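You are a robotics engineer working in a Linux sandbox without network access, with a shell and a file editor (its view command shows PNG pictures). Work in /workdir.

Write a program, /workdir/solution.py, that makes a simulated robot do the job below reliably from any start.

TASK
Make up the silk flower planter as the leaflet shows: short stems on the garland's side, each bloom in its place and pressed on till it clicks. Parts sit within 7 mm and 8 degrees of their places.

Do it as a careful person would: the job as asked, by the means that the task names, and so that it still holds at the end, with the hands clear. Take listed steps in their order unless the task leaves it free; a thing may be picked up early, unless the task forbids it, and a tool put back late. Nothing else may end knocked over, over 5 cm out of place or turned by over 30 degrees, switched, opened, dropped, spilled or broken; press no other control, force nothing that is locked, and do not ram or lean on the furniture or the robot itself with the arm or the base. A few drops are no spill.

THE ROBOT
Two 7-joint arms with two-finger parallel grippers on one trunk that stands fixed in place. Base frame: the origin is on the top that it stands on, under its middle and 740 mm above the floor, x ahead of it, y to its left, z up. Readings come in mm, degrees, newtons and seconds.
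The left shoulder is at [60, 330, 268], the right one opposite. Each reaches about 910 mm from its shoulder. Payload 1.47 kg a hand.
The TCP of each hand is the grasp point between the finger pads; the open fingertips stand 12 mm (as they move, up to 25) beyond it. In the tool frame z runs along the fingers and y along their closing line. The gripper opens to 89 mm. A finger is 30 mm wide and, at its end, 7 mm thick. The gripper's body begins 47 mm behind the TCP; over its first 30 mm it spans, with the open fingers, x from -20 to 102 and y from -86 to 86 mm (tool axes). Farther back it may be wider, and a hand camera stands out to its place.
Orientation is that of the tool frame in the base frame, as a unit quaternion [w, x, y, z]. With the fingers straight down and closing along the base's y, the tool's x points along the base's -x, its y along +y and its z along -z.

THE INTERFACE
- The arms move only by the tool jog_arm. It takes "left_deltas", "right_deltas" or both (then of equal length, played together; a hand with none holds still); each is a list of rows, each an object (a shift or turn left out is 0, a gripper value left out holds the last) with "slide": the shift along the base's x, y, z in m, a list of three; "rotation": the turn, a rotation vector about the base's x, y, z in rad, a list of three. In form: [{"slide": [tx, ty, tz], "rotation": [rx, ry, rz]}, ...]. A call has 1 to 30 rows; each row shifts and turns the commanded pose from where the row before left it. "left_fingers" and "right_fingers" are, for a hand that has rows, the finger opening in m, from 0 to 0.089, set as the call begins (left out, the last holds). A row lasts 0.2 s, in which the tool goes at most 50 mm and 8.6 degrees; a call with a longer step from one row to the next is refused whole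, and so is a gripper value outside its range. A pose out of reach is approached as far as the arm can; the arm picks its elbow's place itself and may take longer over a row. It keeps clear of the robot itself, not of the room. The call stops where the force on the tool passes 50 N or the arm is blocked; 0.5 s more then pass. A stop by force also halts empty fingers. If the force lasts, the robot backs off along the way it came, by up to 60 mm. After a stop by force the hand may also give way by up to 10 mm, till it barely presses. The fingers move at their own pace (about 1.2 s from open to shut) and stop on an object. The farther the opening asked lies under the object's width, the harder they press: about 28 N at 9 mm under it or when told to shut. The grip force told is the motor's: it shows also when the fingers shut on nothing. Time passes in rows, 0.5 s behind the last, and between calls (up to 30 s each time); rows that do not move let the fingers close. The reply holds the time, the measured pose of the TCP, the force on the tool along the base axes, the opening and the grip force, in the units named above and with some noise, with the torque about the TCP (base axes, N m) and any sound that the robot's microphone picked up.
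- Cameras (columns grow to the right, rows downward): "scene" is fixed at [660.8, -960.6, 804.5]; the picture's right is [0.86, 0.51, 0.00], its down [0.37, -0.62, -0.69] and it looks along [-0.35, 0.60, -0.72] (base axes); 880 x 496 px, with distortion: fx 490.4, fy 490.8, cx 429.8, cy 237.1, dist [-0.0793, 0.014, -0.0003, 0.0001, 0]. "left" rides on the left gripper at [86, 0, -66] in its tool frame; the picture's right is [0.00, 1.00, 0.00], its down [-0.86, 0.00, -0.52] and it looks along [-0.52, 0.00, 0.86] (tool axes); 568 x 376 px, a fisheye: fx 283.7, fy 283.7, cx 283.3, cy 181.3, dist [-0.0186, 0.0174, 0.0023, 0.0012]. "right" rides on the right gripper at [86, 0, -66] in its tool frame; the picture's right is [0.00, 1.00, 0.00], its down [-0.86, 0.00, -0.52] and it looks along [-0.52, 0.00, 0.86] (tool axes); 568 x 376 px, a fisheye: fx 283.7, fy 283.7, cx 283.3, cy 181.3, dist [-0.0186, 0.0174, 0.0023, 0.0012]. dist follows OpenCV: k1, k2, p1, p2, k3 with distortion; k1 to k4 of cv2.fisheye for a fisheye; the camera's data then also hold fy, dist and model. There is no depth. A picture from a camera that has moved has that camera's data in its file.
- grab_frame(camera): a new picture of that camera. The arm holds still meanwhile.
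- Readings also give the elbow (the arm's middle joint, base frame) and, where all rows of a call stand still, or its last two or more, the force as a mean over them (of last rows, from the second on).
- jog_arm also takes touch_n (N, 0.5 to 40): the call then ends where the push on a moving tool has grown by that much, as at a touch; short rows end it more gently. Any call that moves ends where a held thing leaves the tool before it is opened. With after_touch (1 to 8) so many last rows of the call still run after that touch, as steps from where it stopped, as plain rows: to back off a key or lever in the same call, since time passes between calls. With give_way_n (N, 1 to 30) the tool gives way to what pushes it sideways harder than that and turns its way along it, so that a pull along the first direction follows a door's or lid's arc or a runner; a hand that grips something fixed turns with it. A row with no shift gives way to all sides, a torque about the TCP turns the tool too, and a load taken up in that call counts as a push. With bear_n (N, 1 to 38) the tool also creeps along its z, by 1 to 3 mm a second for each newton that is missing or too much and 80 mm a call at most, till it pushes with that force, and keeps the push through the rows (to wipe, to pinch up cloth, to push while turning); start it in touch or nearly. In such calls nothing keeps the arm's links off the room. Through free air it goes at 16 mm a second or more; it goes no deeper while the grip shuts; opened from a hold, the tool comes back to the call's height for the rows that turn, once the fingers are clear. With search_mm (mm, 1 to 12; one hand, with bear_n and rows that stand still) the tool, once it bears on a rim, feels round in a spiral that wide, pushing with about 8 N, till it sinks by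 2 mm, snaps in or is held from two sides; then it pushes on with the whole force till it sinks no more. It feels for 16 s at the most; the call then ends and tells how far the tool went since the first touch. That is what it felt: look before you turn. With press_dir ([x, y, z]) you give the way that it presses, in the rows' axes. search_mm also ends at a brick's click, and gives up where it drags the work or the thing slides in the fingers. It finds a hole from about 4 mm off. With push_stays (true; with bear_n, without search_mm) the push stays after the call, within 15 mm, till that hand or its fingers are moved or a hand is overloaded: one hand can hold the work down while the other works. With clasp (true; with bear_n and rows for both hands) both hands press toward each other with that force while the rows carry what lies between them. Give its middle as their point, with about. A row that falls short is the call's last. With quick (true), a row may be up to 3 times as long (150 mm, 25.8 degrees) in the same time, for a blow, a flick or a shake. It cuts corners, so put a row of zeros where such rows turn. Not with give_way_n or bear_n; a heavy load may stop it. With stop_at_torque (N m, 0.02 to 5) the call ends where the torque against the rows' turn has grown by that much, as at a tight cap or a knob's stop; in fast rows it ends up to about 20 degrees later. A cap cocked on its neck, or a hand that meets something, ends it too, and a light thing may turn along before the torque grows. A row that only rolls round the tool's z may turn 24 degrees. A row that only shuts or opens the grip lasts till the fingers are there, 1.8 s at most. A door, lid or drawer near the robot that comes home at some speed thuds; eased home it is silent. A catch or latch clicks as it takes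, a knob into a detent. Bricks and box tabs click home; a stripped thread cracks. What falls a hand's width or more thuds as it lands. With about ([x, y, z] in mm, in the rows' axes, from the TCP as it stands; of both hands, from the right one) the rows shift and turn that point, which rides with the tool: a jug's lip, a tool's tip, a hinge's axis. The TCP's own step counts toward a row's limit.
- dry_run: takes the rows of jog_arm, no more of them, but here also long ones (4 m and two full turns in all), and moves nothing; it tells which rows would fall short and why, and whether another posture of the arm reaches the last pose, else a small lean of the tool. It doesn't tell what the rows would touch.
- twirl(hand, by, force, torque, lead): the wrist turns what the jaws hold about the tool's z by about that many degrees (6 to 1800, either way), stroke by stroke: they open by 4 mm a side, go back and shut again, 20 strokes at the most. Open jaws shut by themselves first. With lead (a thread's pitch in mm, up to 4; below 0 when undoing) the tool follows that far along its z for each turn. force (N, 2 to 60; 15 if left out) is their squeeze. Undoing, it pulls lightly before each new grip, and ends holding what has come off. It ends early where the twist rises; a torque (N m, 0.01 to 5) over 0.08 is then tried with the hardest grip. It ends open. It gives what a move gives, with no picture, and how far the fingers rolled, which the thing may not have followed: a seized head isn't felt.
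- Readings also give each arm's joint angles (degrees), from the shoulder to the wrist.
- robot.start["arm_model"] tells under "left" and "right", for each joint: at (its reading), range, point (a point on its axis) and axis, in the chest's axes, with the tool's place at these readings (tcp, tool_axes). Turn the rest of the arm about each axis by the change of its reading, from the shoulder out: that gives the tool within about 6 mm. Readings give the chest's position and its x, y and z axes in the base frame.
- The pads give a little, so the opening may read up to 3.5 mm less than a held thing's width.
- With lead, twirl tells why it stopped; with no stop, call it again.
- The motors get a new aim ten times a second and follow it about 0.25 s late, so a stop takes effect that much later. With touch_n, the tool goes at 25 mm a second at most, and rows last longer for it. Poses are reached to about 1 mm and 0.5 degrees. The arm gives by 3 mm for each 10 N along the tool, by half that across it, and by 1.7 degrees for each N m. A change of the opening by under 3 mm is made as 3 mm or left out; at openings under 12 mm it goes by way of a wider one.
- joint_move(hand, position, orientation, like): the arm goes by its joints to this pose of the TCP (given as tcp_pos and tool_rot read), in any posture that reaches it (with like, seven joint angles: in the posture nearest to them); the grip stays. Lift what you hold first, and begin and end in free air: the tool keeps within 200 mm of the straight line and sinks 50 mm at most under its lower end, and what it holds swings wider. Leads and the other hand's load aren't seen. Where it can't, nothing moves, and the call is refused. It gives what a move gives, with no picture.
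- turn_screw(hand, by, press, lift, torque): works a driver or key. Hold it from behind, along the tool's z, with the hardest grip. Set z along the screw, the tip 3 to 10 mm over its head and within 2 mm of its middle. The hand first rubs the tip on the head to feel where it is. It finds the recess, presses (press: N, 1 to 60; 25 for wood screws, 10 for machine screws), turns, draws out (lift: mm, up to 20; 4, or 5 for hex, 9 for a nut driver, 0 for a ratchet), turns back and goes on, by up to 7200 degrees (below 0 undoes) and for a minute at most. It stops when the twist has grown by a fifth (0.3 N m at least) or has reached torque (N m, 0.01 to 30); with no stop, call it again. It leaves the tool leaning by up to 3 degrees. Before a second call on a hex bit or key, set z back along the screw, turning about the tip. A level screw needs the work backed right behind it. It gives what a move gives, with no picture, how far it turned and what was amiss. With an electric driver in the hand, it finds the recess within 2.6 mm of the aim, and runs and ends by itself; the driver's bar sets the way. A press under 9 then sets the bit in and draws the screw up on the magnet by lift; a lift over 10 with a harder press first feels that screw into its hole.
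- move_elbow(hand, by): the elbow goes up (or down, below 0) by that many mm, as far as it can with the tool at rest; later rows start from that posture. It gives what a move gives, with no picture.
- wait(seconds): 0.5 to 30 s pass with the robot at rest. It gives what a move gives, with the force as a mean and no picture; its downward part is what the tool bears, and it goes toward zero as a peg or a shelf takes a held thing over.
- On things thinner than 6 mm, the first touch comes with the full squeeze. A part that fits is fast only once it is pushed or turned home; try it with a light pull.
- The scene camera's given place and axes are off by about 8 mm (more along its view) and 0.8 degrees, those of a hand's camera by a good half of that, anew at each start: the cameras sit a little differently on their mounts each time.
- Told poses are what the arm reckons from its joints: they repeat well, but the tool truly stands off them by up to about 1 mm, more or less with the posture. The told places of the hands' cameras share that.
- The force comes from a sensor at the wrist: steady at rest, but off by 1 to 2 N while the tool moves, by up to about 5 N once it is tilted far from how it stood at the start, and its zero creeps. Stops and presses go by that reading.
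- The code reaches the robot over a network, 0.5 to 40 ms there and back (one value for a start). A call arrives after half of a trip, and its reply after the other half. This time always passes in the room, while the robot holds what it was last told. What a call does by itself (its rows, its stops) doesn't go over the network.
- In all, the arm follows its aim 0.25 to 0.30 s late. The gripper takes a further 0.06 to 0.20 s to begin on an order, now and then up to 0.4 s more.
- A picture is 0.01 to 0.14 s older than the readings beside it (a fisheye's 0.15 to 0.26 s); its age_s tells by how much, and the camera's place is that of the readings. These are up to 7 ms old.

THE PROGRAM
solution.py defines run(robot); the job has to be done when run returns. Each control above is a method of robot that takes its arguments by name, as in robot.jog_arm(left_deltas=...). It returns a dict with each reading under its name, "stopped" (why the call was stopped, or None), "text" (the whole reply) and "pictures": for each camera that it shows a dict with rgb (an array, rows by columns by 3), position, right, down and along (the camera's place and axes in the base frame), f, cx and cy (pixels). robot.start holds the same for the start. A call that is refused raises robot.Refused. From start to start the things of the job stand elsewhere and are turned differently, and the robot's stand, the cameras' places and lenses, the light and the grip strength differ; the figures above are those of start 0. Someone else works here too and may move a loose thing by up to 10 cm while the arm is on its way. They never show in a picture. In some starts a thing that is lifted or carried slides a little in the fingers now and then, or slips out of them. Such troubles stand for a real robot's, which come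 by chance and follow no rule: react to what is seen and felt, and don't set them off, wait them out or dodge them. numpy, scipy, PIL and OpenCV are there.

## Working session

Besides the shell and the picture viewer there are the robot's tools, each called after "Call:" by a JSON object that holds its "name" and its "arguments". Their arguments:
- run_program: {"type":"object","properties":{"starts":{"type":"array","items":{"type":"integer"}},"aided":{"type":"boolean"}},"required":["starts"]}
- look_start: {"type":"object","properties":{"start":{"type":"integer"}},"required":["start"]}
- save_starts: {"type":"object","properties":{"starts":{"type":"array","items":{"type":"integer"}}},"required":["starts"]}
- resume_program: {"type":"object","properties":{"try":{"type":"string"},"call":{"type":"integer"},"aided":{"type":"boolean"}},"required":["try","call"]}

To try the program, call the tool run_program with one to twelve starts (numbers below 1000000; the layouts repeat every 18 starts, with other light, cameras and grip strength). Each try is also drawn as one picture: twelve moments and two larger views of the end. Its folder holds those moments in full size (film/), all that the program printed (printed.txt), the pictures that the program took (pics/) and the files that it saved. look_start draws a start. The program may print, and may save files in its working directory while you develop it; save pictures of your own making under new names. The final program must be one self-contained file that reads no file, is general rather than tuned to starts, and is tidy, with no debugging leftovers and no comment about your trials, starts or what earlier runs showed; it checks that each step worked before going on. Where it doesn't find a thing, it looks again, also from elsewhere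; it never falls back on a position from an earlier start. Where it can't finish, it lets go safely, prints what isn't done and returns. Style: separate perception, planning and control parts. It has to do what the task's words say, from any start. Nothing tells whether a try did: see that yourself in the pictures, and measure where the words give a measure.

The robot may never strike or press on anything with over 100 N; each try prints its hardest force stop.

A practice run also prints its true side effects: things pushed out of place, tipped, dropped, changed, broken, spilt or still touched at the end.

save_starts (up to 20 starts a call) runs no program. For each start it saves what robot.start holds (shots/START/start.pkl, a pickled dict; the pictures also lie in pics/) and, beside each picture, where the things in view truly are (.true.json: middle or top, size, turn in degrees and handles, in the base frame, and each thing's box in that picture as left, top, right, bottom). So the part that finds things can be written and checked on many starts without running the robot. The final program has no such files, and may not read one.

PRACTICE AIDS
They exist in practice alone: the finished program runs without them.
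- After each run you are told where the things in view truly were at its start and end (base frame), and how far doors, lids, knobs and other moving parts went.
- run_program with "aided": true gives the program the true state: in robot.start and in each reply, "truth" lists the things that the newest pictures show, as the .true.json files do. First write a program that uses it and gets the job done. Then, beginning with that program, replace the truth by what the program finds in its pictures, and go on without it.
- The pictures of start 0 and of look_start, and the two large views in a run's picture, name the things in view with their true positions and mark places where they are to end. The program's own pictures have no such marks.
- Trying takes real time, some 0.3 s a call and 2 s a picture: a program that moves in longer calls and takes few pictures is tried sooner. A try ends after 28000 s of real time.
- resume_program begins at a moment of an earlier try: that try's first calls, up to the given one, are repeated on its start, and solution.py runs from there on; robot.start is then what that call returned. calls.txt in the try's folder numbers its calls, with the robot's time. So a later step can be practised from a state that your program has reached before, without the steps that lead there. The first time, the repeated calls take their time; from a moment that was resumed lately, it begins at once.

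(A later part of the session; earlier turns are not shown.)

```bash
cd /workdir; ls; ls src tmp runs; cat build.sh; cat src/a_head.py src/b_kit.py
```

```text
__pycache__
build.sh
pics
runs
shots
solution.py
src
start0
tmp
runs:
002_start1
003_start6
004_start6
005_start6
006_start0
007_start6
008_start6
009_start6
010_start6
011_start6
012_start0

src:
a_head.py
b_kit.py
k_kin.py
l_body.py
m_world.py
n_route.py

tmp:
a.png
cam.py
e1.py
e2.py
e2b.py
e2c.py
e2d.py
e2e.py
e2f.py
g.py
kin0.py
leaf.py
lib0.py
m0.png
m1.png
m2.png
meas.py
model.py
mont.py
mp.py
ov.py
room.py
tr.py
#!/bin/bash
cd /workdir; cat "$@" > solution.py; python3 -m py_compile solution.py
"""Make up the silk flower planter with a two-armed robot.

Units are mm, degrees and newtons; places are in the base frame unless said otherwise.
The file has four parts: geometry, perception, planning and control.
"""
import itertools
from dataclasses import dataclass, field

import cv2
import numpy as np
from scipy import ndimage, optimize
from scipy.spatial.distance import cdist
from scipy.spatial.transform import Rotation

UP = np.array([0.0, 0.0, 1.0])
HANDS = ("left", "right")


class Trouble(Exception):
    """A step did not work out; the text says what was seen or felt."""


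# ======================================================================================
# Geometry
# ======================================================================================

def unit(v):
    v = np.asarray(v, float)
    return v / np.maximum(np.linalg.norm(v, axis=-1, keepdims=True), 1e-12)


def norm(v):
    return np.linalg.norm(v, axis=-1)


def heading(degrees):
    """The level unit vector at this angle from the base's x."""
    a = np.radians(degrees)
    return np.stack([np.cos(a), np.sin(a), np.zeros_like(a)], -1)


def bearing(v):
    return np.degrees(np.arctan2(v[1], v[0]))


def level(v):
    return np.asarray(v, float) * [1.0, 1.0, 0.0]


def turn(axis, degrees):
    return Rotation.from_rotvec(unit(axis) * np.radians(degrees)).as_matrix()


def angle_between(a, b):
    return np.degrees(np.arccos(np.clip(np.sum(unit(a) * unit(b), -1), -1, 1)))


def turn_between(a, b):
    """The smallest turn that takes direction a to direction b."""
    return turn(np.cross(a, b), angle_between(a, b))


def axes_from(z, x):
    """Right-handed axes (as columns) with this z, and x as near to the given one as can be."""
    z = unit(z)
    x = unit(np.asarray(x, float) - z * np.dot(x, z))
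    return np.column_stack([x, np.cross(z, x), z])


class Pose:
    """A rigid placement: origin p and axes R (as columns)."""

    def __init__(self, p=(0, 0, 0), R=np.eye(3)):
        self.p, self.R = np.array(p, float), np.array(R, float)

    def __mul__(self, other):
        return Pose(self.p + self.R @ other.p, self.R @ other.R)

    def inverse(self):
        return Pose(-self.R.T @ self.p, self.R.T)

    def out(self, points):
        """From this frame to its parent."""
        return np.asarray(points, float) @ self.R.T + self.p

    def into(self, points):
        """From the parent to this frame."""
        return (np.asarray(points, float) - self.p) @ self.R

    def shifted(self, shift):
        return Pose(self.p + shift, self.R)

    def turned(self, R, about):
        return Pose(about + R @ (self.p - about), R @ self.R)

    def gap(self, other):
        """Distance and angle to another pose."""
        angle = Rotation.from_matrix(other.R @ self.R.T).magnitude()
        return norm(other.p - self.p), np.degrees(angle)

    def toward(self, other, share):
        spin = Rotation.from_matrix(other.R @ self.R.T).as_rotvec()
        return Pose(self.p + share * (other.p - self.p),
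                    Rotation.from_rotvec(share * spin).as_matrix() @ self.R)

    def nudged(self, six):
        """Shifted (mm) and turned (degrees) by six small numbers in its own axes."""
        return self * Pose(six[:3], Rotation.from_rotvec(np.radians(six[3:])).as_matrix())


def upright(p, yaw):
    return Pose(p, turn(UP, yaw))


# The kit. Boxes are length, width and height; their frame stands under their middle, x along them.
PLANTER = np.array([270.0, 76.0, 52.0])
PLANTER_WALL = 8.0
PLANTER_FLOOR = 8.0
HOLDER = np.array([250.0, 56.0, 62.0])
HOLES = np.array([(x, 16.0 * (-1) ** (i + 1), HOLDER[2]) for i, x in enumerate(np.linspace(-105, 105, 6))])
HOLE_DEPTH = 46.0
STEM_LENGTH = {"long": 179.0, "short": 124.0}
STEM_FOOT = 48.0
PIN = 9.0
BLOOM_HEIGHT = 40.0
BLOOM_WIDTH = 44.0
BLOOM_OUTLINE = [(0, 5.5), (9, 6), (13, 13), (19, 19.5), (26, 22), (34, 22), (40, 14)]


def stem_outline(length, leaves=True):
    """Radius along a stem, from its foot to the end of the pin that takes the bloom."""
    fan = [(length - 70, 3), (length - 41, 23), (length - 39, 23), (length - 38.9, 3)] if leaves else []
    return [(0, 1.5), (2, 3), (5, 3.8), (STEM_FOOT, 3.8), (STEM_FOOT + 0.5, 3), *fan, (length - 14, 3),
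            (length - 11, 5), (length - PIN, 5), (length - PIN + 0.1, 2), (length - 2, 2), (length, 0.8)]


@dataclass(eq=False)
class Part:
    """A stem or a bloom: where its lower end is and which way it points from there."""
    kind: str
    foot: np.ndarray
    axis: np.ndarray
    score: float = 0.0

    @property
    def is_stem(self):
        return self.kind in STEM_LENGTH

    @property
    def length(self):
        return STEM_LENGTH.get(self.kind, BLOOM_HEIGHT)

    @property
    def outline(self):
        return stem_outline(self.length) if self.is_stem else BLOOM_OUTLINE

    @property
    def tip(self):
        return self.at(self.length)

    @property
    def middle(self):
        return self.at(self.length / 2)

    @property
    def lean(self):
        return angle_between(self.axis, UP)

    def at(self, along):
        return self.foot + np.multiply.outer(along, self.axis)

    def placed(self, pose):
        return Part(self.kind, pose.out(self.foot), pose.R @ self.axis, self.score)
```

```bash
cd /workdir; cat src/k_kin.py src/l_body.py src/m_world.py src/n_route.py
```

```text
class Kinematics:
    """One arm's joints. All methods work on many postures at once (rows of seven degrees)."""

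    def __init__(self, model, chest):
        self.low, self.high = np.array(model["range"], float).T
        frame = Pose(chest)
        self.points, self.axes = [], []
        for point, axis, at in zip(model["point"], model["axis"], model["at"]):
            self.points.append(frame.out(point))
            self.axes.append(frame.R @ unit(axis))
            frame = frame * Pose().turned(turn(axis, -at), np.array(point))
        self.points, self.axes = np.array(self.points), np.array(self.axes)
        tool_axes = Rotation.from_matrix(np.array(model["tool_axes"]).T).as_matrix()
        self.tool = frame * Pose(model["tcp"], tool_axes)
        self.shoulder = self.points[0]
        self._cross = np.array([np.cross(np.eye(3), a) for a in self.axes])

    def links(self, q):
        """Turn and shift of the foot and the seven links from the posture with all joints at 0."""
        q = np.radians(np.atleast_2d(q))
        R = np.empty((len(q), 8, 3, 3))
        t = np.zeros((len(q), 8, 3))
        R[:, 0] = np.eye(3)
        sin, versine = np.sin(q)[..., None, None], 1 - np.cos(q)[..., None, None]
        joint = np.eye(3) + sin * self._cross + versine * (self._cross @ self._cross)
        for i in range(7):
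            R[:, i + 1] = R[:, i] @ joint[:, i]
            t[:, i + 1] = t[:, i] + (R[:, i] - R[:, i + 1]) @ self.points[i]
        return R, t

    def tool_poses(self, R, t):
        return t[:, 7] + R[:, 7] @ self.tool.p, R[:, 7] @ self.tool.R

    def pose(self, q):
        p, R = self.tool_poses(*self.links(q))
        return Pose(p[0], R[0])

    def room(self, q):
        """Degrees to the nearest end of a joint's range."""
        return np.minimum(q - self.low, self.high - q).min(-1)

    def solve(self, p, R, seeds, steps=30, centring=0.0):
        """Postures near the seeds that put the tool at places p with axes R, and which of them do."""
        q = np.array(seeds, float)
        lever = 250.0
        middle, half = (self.low + self.high) / 2, (self.high - self.low) / 2
        for step in range(steps + 1):
            link_R, link_t = self.links(q)
            tool_p, tool_R = self.tool_poses(link_R, link_t)
            spin = Rotation.from_matrix(R @ tool_R.transpose(0, 2, 1)).as_rotvec()
            error = np.concatenate([(p - tool_p) / lever, spin], 1)
            size = norm(error)
            if step == steps or (not centring and size.max() < 2e-4):
                break
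            axes = np.einsum("nkij,kj->nki", link_R[:, :7], self.axes)
            points = np.einsum("nkij,kj->nki", link_R[:, :7], self.points) + link_t[:, :7]
            Jt = np.concatenate([np.cross(axes, tool_p[:, None] - points) / lever, axes], 2)
            J = Jt.transpose(0, 2, 1)
            pull = -centring * ((q - middle) / half) ** 3 * (step < steps - 6)
            damping = (1e-5 + 0.05 * np.minimum(size, 1) ** 2)[:, None, None] * np.eye(6)
            wanted = error[..., None] - J @ pull[..., None]
            move = (Jt @ np.linalg.solve(J @ Jt + damping, wanted))[..., 0] + pull
            move *= np.minimum(1, 0.6 / np.maximum(np.abs(move).max(1, keepdims=True), 1e-9))
            q = np.clip(q + np.degrees(move), self.low, self.high)
        return q, size < 2e-3


def beads(*corners, spacing=0.7):
    """Spheres (x, y, z, radius) strung along a line of such spheres."""
    corners = np.array(corners, float)
    strung = [corners[:1]]
    for a, b in zip(corners, corners[1:]):
        count = int(np.ceil(norm(b[:3] - a[:3]) / (spacing * (a[3] + b[3]) / 2)))
        strung.append(np.linspace(a, b, count + 1)[1:])
    return np.vstack(strung)


def mirrored(spheres, signs):
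    return np.vstack([spheres, spheres * [*signs, 1]])


# The right arm's foot and first six links, from the shoulder, with all joints at 0. The left is its mirror image.
LINK_SPHERES = [
    beads((0, 0, -250, 52), (0, 0, -130, 50)),
    beads((0, 0, -90, 50), (0, 0, 0, 52)),
    beads((0, 82, 0, 54), (0, 78, 85, 48), (0, 0, 110, 50), (0, 0, 170, 47)),
    beads((0, 0, 205, 47), (52, 0, 293, 52)),
    beads((52, -82, 293, 52), (-20, -75, 355, 46), (-25, 0, 385, 46), (-25, 0, 440, 44)),
    beads((-25, 0, 470, 43), (-25, -50, 530, 38), (-25, -58, 635, 42)),
    beads((-25, 12, 635, 44), (-101, 0, 630, 44), (-101, 0, 700, 41)),
]
BACK_OF_HAND = np.vstack([
    beads((0, 0, -175, 40), (0, 0, -150, 39)),
    mirrored(beads((0, 16, -125, 37), (2, 22, -95, 31), (4, 28, -70, 26)), (1, -1, 1)),
    beads((4, -40, -59, 13), (4, 40, -59, 13), spacing=1.6),
    mirrored(beads((-10, -40, -56, 11), (-10, 40, -56, 11), spacing=1.3) - [4, 0, 0, 0], (-1, 1, 1)) + [4, 0, 0, 0],
    mirrored(beads((-45, 7, -110, 17), (-45, 7, -92, 17), spacing=1.2), (1, -1, 1)),
    beads((42, 0, -118, 9), (76, 0, -94, 9), spacing=1.6),
    [(91, 0, -81, 20), (0, -44, -166, 12), (0, 44, -166, 12)],
])
FINGER_HALF_WIDTH = 15.5


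def fingertip(opening):
    """How far the fingertips stand beyond the TCP."""
    return np.sqrt(55.0 ** 2 - (opening / 2 - 9) ** 2) - 30


def hand_spheres(opening):
    """The gripper at this opening as spheres in the tool frame."""
    y, tip = opening / 2, fingertip(opening)
    pad = [(x, y + 3.3, tip - z, 3.5) for x in np.linspace(-12.3, 12.3, 5) for z in np.linspace(3.3, 36, 6)]
    crank = np.interp(opening, (0, 44, 89), (44, 62, 78)), np.interp(opening, (0, 8, 44, 89), (-43, -45, -51, -70))
    finger = np.vstack([
        pad,
        beads((0, y + 6, tip - 15, 8), (0, y + 6, tip - 36, 8), spacing=1.3),
        mirrored(beads((7, y + 11, tip - 45, 8), (7, 20, -75, 8), spacing=2.0)[:3], (-1, 1, 1)),
        beads((0, y + 19, tip - 53, 8), (0, *crank, 8), (0, 46, crank[1] - 14, 8), spacing=9),
        [(0, (y + 19 + crank[0]) / 2, (tip - 53 + crank[1]) / 2, 8)],
    ])
    return np.vstack([BACK_OF_HAND, mirrored(finger, (1, -1, 1))])


class Box:
    def __init__(self, pose, low, high):
        low, high = np.array(low, float), np.array(high, float)
        self.pose, self.half = pose * Pose((low + high) / 2), (high - low) / 2
        reach = np.abs(self.pose.R) @ self.half
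        self.bounds = self.pose.p - reach, self.pose.p + reach

    @classmethod
    def standing(cls, pose, size):
        return cls(pose, (-size[0] / 2, -size[1] / 2, 0), (size[0] / 2, size[1] / 2, size[2]))

    def distance(self, points):
        over = np.abs(self.pose.into(points)) - self.half
        return norm(np.maximum(over, 0)) + np.minimum(over.max(-1), 0)


class Turned:
    """A solid of revolution, given by its radius along its axis."""

    def __init__(self, foot, axis, outline):
        self.foot, self.axis, self.outline = np.array(foot, float), unit(axis), np.array(outline, float)
        ends = self.foot + np.outer(self.outline[[0, -1], 0], self.axis)
        radius = self.outline[:, 1].max()
        self.bounds = ends.min(0) - radius, ends.max(0) + radius

    def distance(self, points):
        along = (points - self.foot) @ self.axis
        flat = np.stack([along, norm(points - self.foot - along[:, None] * self.axis)], -1)
        rim = np.vstack([self.outline[0] * [1, 0], self.outline, self.outline[-1] * [1, 0]])
        start, run = rim[:-1], np.diff(rim, axis=0)
        offset = flat[:, None] - start
        share = np.clip((offset * run).sum(-1) / np.maximum((run * run).sum(-1), 1e-9), 0, 1)
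        gap = norm(offset - share[..., None] * run).min(1)
        inside = flat[:, 1] < np.interp(along, *self.outline.T, left=-1, right=-1)
        return np.where(inside, -gap, gap)


class Balls:
    def __init__(self, spheres):
        self.centres, self.radii = spheres[:, :3], spheres[:, 3]
        self.bounds = (self.centres - self.radii[:, None]).min(0), (self.centres + self.radii[:, None]).max(0)

    def distance(self, points):
        return (cdist(points, self.centres) - self.radii).min(1)


CAMERA_POLE = [Turned((-12, 0, 0), UP, [(0, 52), (105, 52), (150, 30), (640, 30), (650, 100), (950, 100)])]
FAR = 45.0


def clearance(solids, centres, radii):
    """The gap between each sphere and the nearest solid, FAR at the most."""
    points, reach = centres.reshape(-1, 3), np.broadcast_to(radii, centres.shape[:-1]).ravel()
    gaps = np.full(len(points), FAR)
    low, high = (points - (reach + FAR)[:, None]).T.copy(), (points + (reach + FAR)[:, None]).T.copy()
    for solid in solids:
        near = np.flatnonzero((low[2] < solid.bounds[1][2]) & (high[2] > solid.bounds[0][2]))
        for k in (0, 1):
            near = near[(low[k, near] < solid.bounds[1][k]) & (high[k, near] > solid.bounds[0][k])]
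        if len(near):
            gaps[near] = np.minimum(gaps[near], solid.distance(points[near]) - reach[near])
    return gaps.reshape(centres.shape[:-1])


def carried(spheres, R, t):
    """Centres of these spheres for each of many turns and shifts."""
    return spheres[:, :3] @ R.transpose(0, 2, 1) + t[:, None]


class Arm(Kinematics):
    """An arm's joints together with its shape."""

    def __init__(self, hand, model, chest):
        super().__init__(model, chest)
        side = 1 if hand == "right" else -1
        self.hand = hand
        self.shape = [spheres * [1, side, 1, 1] + [*self.shoulder, 0] for spheres in LINK_SPHERES]
        self.link_of = np.concatenate([[k] * len(spheres) for k, spheres in enumerate(self.shape)])
        self.link_radii = np.concatenate([spheres[:, 3] for spheres in self.shape])

    def link_centres(self, R, t):
        return np.concatenate([carried(spheres, R[:, k], t[:, k]) for k, spheres in enumerate(self.shape)], 1)

    def solids(self, q, tool_spheres):
        """The arm at rest as an obstacle."""
        centres = self.link_centres(*self.links(q))[0]
        links = np.column_stack([centres, self.link_radii])
        tool = np.column_stack([self.pose(q).out(tool_spheres[:, :3]), tool_spheres[:, 3]])
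        return [Balls(links[self.link_of < 2]), Balls(links[(self.link_of >= 2) & (self.link_of < 5)]),
                Balls(links[self.link_of >= 5]), Balls(tool)]


class Space:
    """Where one arm may go, with its gripper and load as given, among the solids of the room and the robot."""
    LINK_GAP, ROBOT_GAP, SELF_GAP, JOINT_GAP = 22.0, 22.0, 6.0, 7.0

    def __init__(self, arm, tool_spheres, room, robot):
        self.arm, self.tool_spheres, self.room, self.robot = arm, tool_spheres, room, robot

    def tool_gap(self, p, R):
        """The gap between the room and the gripper with its load, for many poses."""
        return clearance(self.room, carried(self.tool_spheres, R, p), self.tool_spheres[:, 3]).min(1)

    def arm_slack(self, q):
        """What is left of the safety gaps that concern the links and the robot itself."""
        arm = self.arm
        R, t = arm.links(q)
        p, tool_R = arm.tool_poses(R, t)
        links, radii = arm.link_centres(R, t), arm.link_radii
        moving = arm.link_of >= 2
        bulky = self.tool_spheres[(self.tool_spheres[:, 3] > 7.5)][::2]
        tool = carried(bulky, tool_R, p)
        slack = [clearance(self.room, links[:, moving], radii[moving]).min(1) - self.LINK_GAP,
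                 clearance(self.robot, links[:, moving], radii[moving]).min(1) - self.ROBOT_GAP,
                 clearance(self.robot, tool, bulky[:, 3]).min(1) - self.ROBOT_GAP + 10,
                 3 * (arm.room(q) - self.JOINT_GAP)]
        for near, far, far_radii, gap in (
                (arm.link_of <= 3, tool, bulky[:, 3], self.ROBOT_GAP),
                (arm.link_of == 4, tool, bulky[:, 3], self.SELF_GAP),
                (arm.link_of == 5, tool[:, bulky[:, 2] > -140], bulky[bulky[:, 2] > -140, 3], self.SELF_GAP),
                (arm.link_of <= 2, links[:, arm.link_of >= 5], radii[arm.link_of >= 5], self.SELF_GAP + 8),
                (arm.link_of <= 1, links[:, arm.link_of == 4], radii[arm.link_of == 4], self.SELF_GAP + 8)):
            a = links[:, near]
            square = (a * a).sum(-1)[:, :, None] + (far * far).sum(-1)[:, None] - 2 * a @ far.transpose(0, 2, 1)
            slack.append((np.sqrt(np.maximum(square, 0)) - radii[near, None] - far_radii).min((1, 2)) - gap)
        return np.min(slack, 0)

    def slack(self, q, gap):
        """Above 0 where the postures are free, with this gap round the gripper."""
        q = np.atleast_2d(q)
        return np.minimum(self.arm_slack(q), self.tool_gap(*self.arm.tool_poses(*self.arm.links(q))) - gap)


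JOINT_WEIGHT = np.array([1.0, 1.0, 0.8, 0.8, 0.55, 0.55, 0.3])
TRAVEL_GAP = 22.0
RANDOM = np.random.default_rng(0)


def effort(a, b):
    return norm((a - b) * JOINT_WEIGHT)


def strain(q):
    """How far postures are from an easy one: elbow up, joints well inside their ranges and out of line."""
    q = np.atleast_2d(q)
    return (0.5 * np.abs(q[:, 2]) + 0.25 * np.abs(q[:, 4]) + np.maximum(np.abs(q[:, 1]) - 65, 0)
            + 1.5 * np.maximum(np.abs(q[:, [0, 2, 4, 6]]) - 145, 0).sum(1)
            + 2.0 * np.maximum(45 - q[:, 3], 0) + 1.5 * np.maximum(25 - np.abs(q[:, 5]), 0)
            + 1.5 * np.maximum(q[:, 5] - 150, 0) + 1.5 * np.maximum(-65 - q[:, 5], 0))


def seed_postures(arm, p, count):
    """Rough postures from which to solve for each of the places p; count for each."""
    p = np.repeat(p, count, 0)
    way = np.degrees(np.arctan2(*(p - arm.shoulder)[:, [1, 0]].T)) * arm.axes[0][2]
    seeds = RANDOM.normal([0, 0, 0, 110, 0, 70, 0], [30, 25, 35, 20, 60, 45, 100], (len(p), 7))
    seeds[:, 0] += way
    return np.clip(seeds, arm.low + 10, arm.high - 10)


def postures(space, poses, count=10, near=None):
    """Free postures for the poses, as (index of the pose, joints, slack)."""
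    p, R = np.array([pose.p for pose in poses]), np.array([pose.R for pose in poses])
    seeds = seed_postures(space.arm, p, count)
    if near is not None:
        seeds[::count] = near
    index = np.repeat(np.arange(len(poses)), count)
    q, solved = space.arm.solve(p[index], R[index], seeds, steps=24, centring=0.25)
    index, q = index[solved], q[solved]
    slack = space.arm_slack(q) if len(q) else np.zeros(0)
    return index[slack > 0], q[slack > 0], slack[slack > 0]


def follow(space, q, poses):
    """The postures that straight moves through the poses lead to from q, or None where they are not free."""
    here, path = space.arm.pose(q), [q]
    for pose in poses:
        distance, angle = here.gap(pose)
        for share in np.linspace(0, 1, int(max(distance / 30, angle / 10)) + 2)[1:]:
            step = here.toward(pose, share)
            q, solved = space.arm.solve(step.p, step.R, path[-1][None], steps=8)
            if not solved[0] or np.abs(q[0] - path[-1]).max() > 28:
                return None
            path.append(q[0])
        here = pose
    path = np.array(path)
    return path if space.arm_slack(path).min() > min(-4, space.arm_slack(path[:1])[0] - 2) else None


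def route(space, start, goal):
    """Postures to pass, each in a straight line of the joints, from start to goal; None if none is found."""
    ends = np.array([start, goal])
    lack = np.maximum(1.0 - space.slack(ends, TRAVEL_GAP), 0)
    if lack.max() > TRAVEL_GAP + 6:
        return None

    def free(a, b):
        """The share of the way from a to b that is free. Near the ends, the gaps may be as small as there."""
        q = np.linspace(a, b, int(effort(a, b) / 1.2) + 2)
        pardon = np.max([lack[k] * np.clip(1.15 - effort(q, ends[k]) / 25, 0, 1) for k in (0, 1)], 0)
        for first in range(0, len(q), 24):
            hits = np.flatnonzero(space.slack(q[first:first + 24], TRAVEL_GAP) + pardon[first:first + 24] < 0)
            if len(hits):
                return max(first + hits[0] - 2, 0) / (len(q) - 1)
        return 1.0

    if free(start, goal) == 1:
        return [goal]
    trees = [[(start, None)], [(goal, None)]]
    for tree in trees:
        pose = space.arm.pose(tree[0][0])
        for rise in (60, 130, 220):
            q, solved = space.arm.solve(pose.p + rise * UP, pose.R, tree[-1][0][None])
            if solved[0] and free(tree[-1][0], q[0]) == 1:
                tree.append((q[0], tree[-1]))

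    def grow(tree, target):
        parent = min(tree, key=lambda node: effort(node[0], target))
        share = free(parent[0], target)
        if share == 1 or share * effort(parent[0], target) > 4:
            tree.append((parent[0] + share * (target - parent[0]), parent))
            return tree[-1], share == 1
        return None, False

    def trail(node):
        return [] if node is None else trail(node[1]) + [node[0]]

    for attempt in range(400):
        side = attempt % 2
        if attempt < 2:
            node = trees[side][-1]
        else:
            blend = start + RANDOM.random() * (goal - start)
            spread = min(20 + attempt / 3, 70) / JOINT_WEIGHT ** 0.7
            node, _ = grow(trees[side], np.clip(RANDOM.normal(blend, spread), space.arm.low, space.arm.high))
        if node is None:
            continue
        other, joined = grow(trees[1 - side], node[0])
        if joined:
            a, b = (node, other) if side == 0 else (other, node)
            return shortened(trail(a) + trail(b)[::-1][1:], free)[1:]
    return None


def shortened(path, free):
    for _ in range(2):
        kept = [path[0]]
        at = 0
        while at < len(path) - 1:
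            at = next((k for k in range(len(path) - 1, at + 1, -1) if free(path[at], path[k]) == 1), at + 1)
            kept.append(path[at])
        for k in range(1, len(kept) - 1):
            for share in (0.6, 0.3):
                nearer = kept[k] + share * ((kept[k - 1] + kept[k + 1]) / 2 - kept[k])
                if free(kept[k - 1], nearer) == 1 and free(nearer, kept[k + 1]) == 1:
                    kept[k] = nearer
                    break
        path = kept
    return path
```

```bash
cd /workdir; cat tmp/e2.py tmp/cam.py tmp/mp.py tmp/tr.py; head -c 600 tmp/model.py; python tmp/tr.py 0
```

```text
import re, time
def quat(R):
    x,y,z,w=Rotation.from_matrix(R).as_quat(); return [w,x,y,z]
class X:
    def __init__(s,robot):
        s.r=robot; s.st=robot.start; s.T=robot.start.get('truth')
        s.arms={h:Arm(h,s.st['arm_model'][h],s.st['chest position']) for h in HANDS} if 'arm_model' in s.st else None
    def q(s,h): return np.array(s.st[h+'_joint angles'])
    def pose(s,h):
        w,x,y,z=s.st[h+'_tool_rot']; return Pose(s.st[h+'_tcp_pos'],Rotation.from_quat([x,y,z,w]).as_matrix())
    def space(s,h,room,w=None,extra=None):
        o=HANDS[1-HANDS.index(h)]
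        S=hand_spheres(s.st[h+'_grip_width'] if w is None else w)
        if extra is not None: S=np.vstack([S,extra])
        return Space(s.arms[h],S,room,CAMERA_POLE+s.arms[o].solids(s.q(o),hand_spheres(s.st[o+'_grip_width'])))
    def travel(s,sp,goal):
        h=sp.arm.hand; t=time.time(); path=route(sp,s.q(h),goal)
        if path is None: raise Trouble('no route')
        for q in path:
            q0=s.q(h); n=int(effort(q0,q)/60)+1
            for k in range(1,n+1):
                qq=q0+(q-q0)*k/n; P=sp.arm.pose(qq)
                s.st=s.r.joint_move(hand=h,position=list(P.p),orientation=quat(P.R),like=list(qq))
                d=np.abs(s.q(h)-qq).max()
                if d>3 or s.st['stopped']: print('  dev',np.round(s.q(h)-qq),np.round(qq),s.st['stopped'])
    def reach(s,sp,poses,then=lambda P:[]):
        h=sp.arm.hand
        i,q,sl=postures(sp,poses,max(8,200//len(poses)),s.q(h))
        for k in np.argsort(strain(q)+0.3*effort(q,s.q(h))-np.minimum(sl,20))[:30]:
            if follow(sp,q[k],then(poses[i[k]])) is not None:
                s.travel(sp,q[k]); return i[k]
        raise Trouble('no posture')
    def line(s,h,P,step=30,fingers=None,tag=None,**k):
        A=s.pose(h); d,a=A.gap(P); n=int(max(d/step,a/6))+1
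        rv=Rotation.from_matrix(P.R@A.R.T).as_rotvec()
        return s.jog(h,[{'slide':list((P.p-A.p)/n/1000),'rotation':list(rv/n)}]*n,fingers,tag,**k)
    def jog(s,h,rows,fingers=None,tag=None,**k):
        if fingers is not None: k[h+'_fingers']=fingers/1000
        s.st=s.r.jog_arm(**{h+'_deltas':rows},**k)
        extra=[l for l in s.st['text'].split('\n') if not re.match(r'(time_s|left_|right_|chest|left joints|right joints|hardest|stops so)',l)]
        if tag or extra: print(tag,s.st[h+'_tcp_pos'],'F',s.st[h+'_force'],'w',s.st[h+'_grip_width'],s.st[h+'_grip_force'],extra)
        return s.st
    def grip(s,h,w,tag=None): return s.jog(h,[{'slide':[0,0,0]}],w,tag)
    def pic(s,c,show=None):
        r=s.r.grab_frame(camera=c)
        if show: print([(t['name'],t['centre'],t['yaw'],t['tilt']) for t in r['truth'] if show in t['name']])
        return r
def troom(T,skip=()):
    room=[]
    for t in T:
        if any(t is k for k in skip): continue
        c=np.array(t['centre'],float); n=t['name']
        if 'leaflet' in n:
            P=upright(level(c),t['yaw']); room.append(Box(P*Pose((0,-96,0),turn([1,0,0],-27)),(-212,-2,0),(212,120,299)))
        elif n.endswith('stem') or n=='silk bloom':
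            p=tpart(t); room.append(Turned(p.foot,p.axis,p.outline))
        else: room.append(Box.standing(upright(level(c),t['yaw']),t['size']))
    sg=np.sign([t for t in T if 'planter' in t['name']][0]['centre'][1])
    room.append(Box(upright((0,0,0),-45*sg),(555,-2000,-500),(900,2000,1500)))
    room.append(Box(Pose(),(-2000,-2000,-300),(2000,2000,0)))
    return room
def tpart(t):
    ax=heading(t['yaw'])*np.sin(np.radians(t['tilt']))+UP*np.cos(np.radians(t['tilt']))
    kind=t['name'].split()[0]; p=Part(kind,np.zeros(3),ax); c=np.array(t['centre'],float)
    if p.is_stem and t['tilt']>45: c=c+5.5*unit(UP-ax*ax[2])
    p.foot=c-ax*p.length/2; return p
def look_pose(target,along,dist,x):
    CAMR=np.column_stack([[0,1,0],[-0.856,0,-0.517],[-0.517,0,0.856]])
    R=Rotation.from_matrix(axes_from(along,np.cross(x,along))@CAMR.T).as_matrix()
    return Pose(np.asarray(target)-unit(along)*dist-R@[86,0,-66.],R)
import numpy as np, cv2, json, pickle
def load(path):
    d=json.load(open(path+'.json'))
    for k in ('position','right','down','along','dist'): d[k]=np.array(d[k],float)
    d['rgb']=cv2.imread(path+'.png')[:,:,::-1].copy(); return d
def proj(c,P):
    P=np.asarray(P,float); sh=P.shape[:-1]
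    Q=(P.reshape(-1,3)-c['position'])@np.column_stack([c['right'],c['down'],c['along']])
    k=c['dist']
    if c['model']=='fisheye':
        r=np.hypot(Q[:,0],Q[:,1])+1e-9; t=np.arctan2(r,Q[:,2]); t2=t*t
        td=t*(1+t2*(k[0]+t2*(k[1]+t2*(k[2]+t2*k[3])))); x=Q[:,0]/r*td; y=Q[:,1]/r*td
    else:
        x0=Q[:,0]/Q[:,2]; y0=Q[:,1]/Q[:,2]; r2=x0*x0+y0*y0; s=1+r2*(k[0]+r2*(k[1]+r2*k[4]))
        x=x0*s+2*k[2]*x0*y0+k[3]*(r2+2*x0*x0); y=y0*s+k[2]*(r2+2*y0*y0)+2*k[3]*x0*y0
    return np.stack([x*c['f']+c['cx'],y*c['fy']+c['cy']],-1).reshape(*sh,2)
def warp(c,o,u,v,W,H,res,interp=cv2.INTER_CUBIC):
    a=(np.arange(int(W/res))+.5)*res-W/2; b=H/2-(np.arange(int(H/res))+.5)*res
    P=np.asarray(o,float)+a[None,:,None]*np.asarray(u,float)+b[:,None,None]*np.asarray(v,float)
    m=proj(c,P).astype(np.float32)
    return cv2.remap(c['rgb'],m[...,0],m[...,1],interp)
def hd(a): return np.array([np.cos(np.radians(a)),np.sin(np.radians(a)),0])
def truth(i):
    T={}
    for c in ('scene','left','right'):
        for t in json.load(open(f'/workdir/shots/{i}/pics/000_{c}.true.json'))['things']:
            T[(t['name'],tuple(t['centre']))]=t
    return list(T.values())
import cv2,numpy as np,sys,glob
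# montage: mp.py scale cols files...
sc=float(sys.argv[1]); nc=int(sys.argv[2]); ims=[]
for f in sys.argv[3:]:
    im=cv2.imread(f)
    if 'scene' not in f and ('left' in f or 'right' in f): im=im[::-1,::-1]
    im=cv2.resize(im,None,fx=sc,fy=sc,interpolation=cv2.INTER_CUBIC if sc>1 else cv2.INTER_AREA)
    g=np.percentile(im,98); im=np.clip(im*min(2.2,235/g),0,255).astype(np.uint8)
    cv2.putText(im,f.split('/')[-1][:-4],(5,im.shape[0]-8),0,0.6,(0,255,255),2); ims.append(im)
h=max(i.shape[0] for i in ims); w=max(i.shape[1] for i in ims)
ims=[cv2.copyMakeBorder(i,0,h-i.shape[0],0,w-i.shape[1],0) for i in ims]
while len(ims)%nc: ims.append(ims[0]*0)
cv2.imwrite('/workdir/tmp/a.png',np.vstack([np.hstack(ims[k:k+nc]) for k in range(0,len(ims),nc)]))
import json,sys
for i in map(int,sys.argv[1:]):
    T={}
    for c in ('scene','left','right'):
        for t in json.load(open(f'shots/{i}/pics/000_{c}.true.json'))['things']:
            T[(t['name'],tuple(t['centre']))]=t
    print('---',i)
    line={}
    for k,t in sorted(T.items()):
        ex={a:b for a,b in t.items() if a not in('name','centre','size','yaw','tilt','foot_top_z','box')}
        line.setdefault(t['name'],[]).append('(%d,%d,%d y%d t%d)'%(*t['centre'],t['yaw'],t['tilt'])+(str(ex) if ex else ''))
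    for k,v in line.items(): print(' ',k,' '.join(v))
MODEL={'left': {'at': [36.71, 14.86, 6.89, 98.09, -1.88, 67.16, -135.78], 'range': [[-175.0, 175.0], [-116.0, 118.0], [-175.0, 175.0], [-3.0, 181.0], [-175.0, 175.0], [-95.0, 178.0], [-175.0, 175.0]], 'point': [[60.0, 330.0, 0.0], [60.0, 330.0, 0.0], [120.3, 285.1, 283.2], [156.9, 249.9, 269.9], [406.9, 11.1, 208.3], [406.9, 11.1, 208.3], [461.4, -41.8, 111.3]], 'axis': [[0.0, 0.0, -1.0], [0.5977, 0.8017, 0.0], [-0.2057, 0.1533, -0.9665], [0.6864, 0.7266, -0.0308], [-0.6617, 0.6415, 0.3881], [0.6959, 0.7182, -0.0006], [0.0003, 0.0005, 1.0]], 'slides': [False, False, False, False, False, False,--- 0
  garland planter (323,-425,26 y-132 t0)
  long stem (61,-202,11 y-40 t83) (217,60,11 y-24 t83) (311,-34,11 y-87 t83)
  planter leaflet (550,-11,133 y-45 t0)
  short stem (164,-197,12 y-41 t78) (182,-128,66 y-45 t0) (269,-274,12 y-155 t78)
  silk bloom (494,-547,20 y102 t0) (531,-377,30 y-38 t0) (551,-592,20 y-121 t0) (631,-378,20 y-142 t0) (663,-575,20 y-35 t0) (702,-412,20 y-176 t0)
  stem block (202,-103,18 y-45 t0)
  stem holder (441,-217,31 y149 t0)
```

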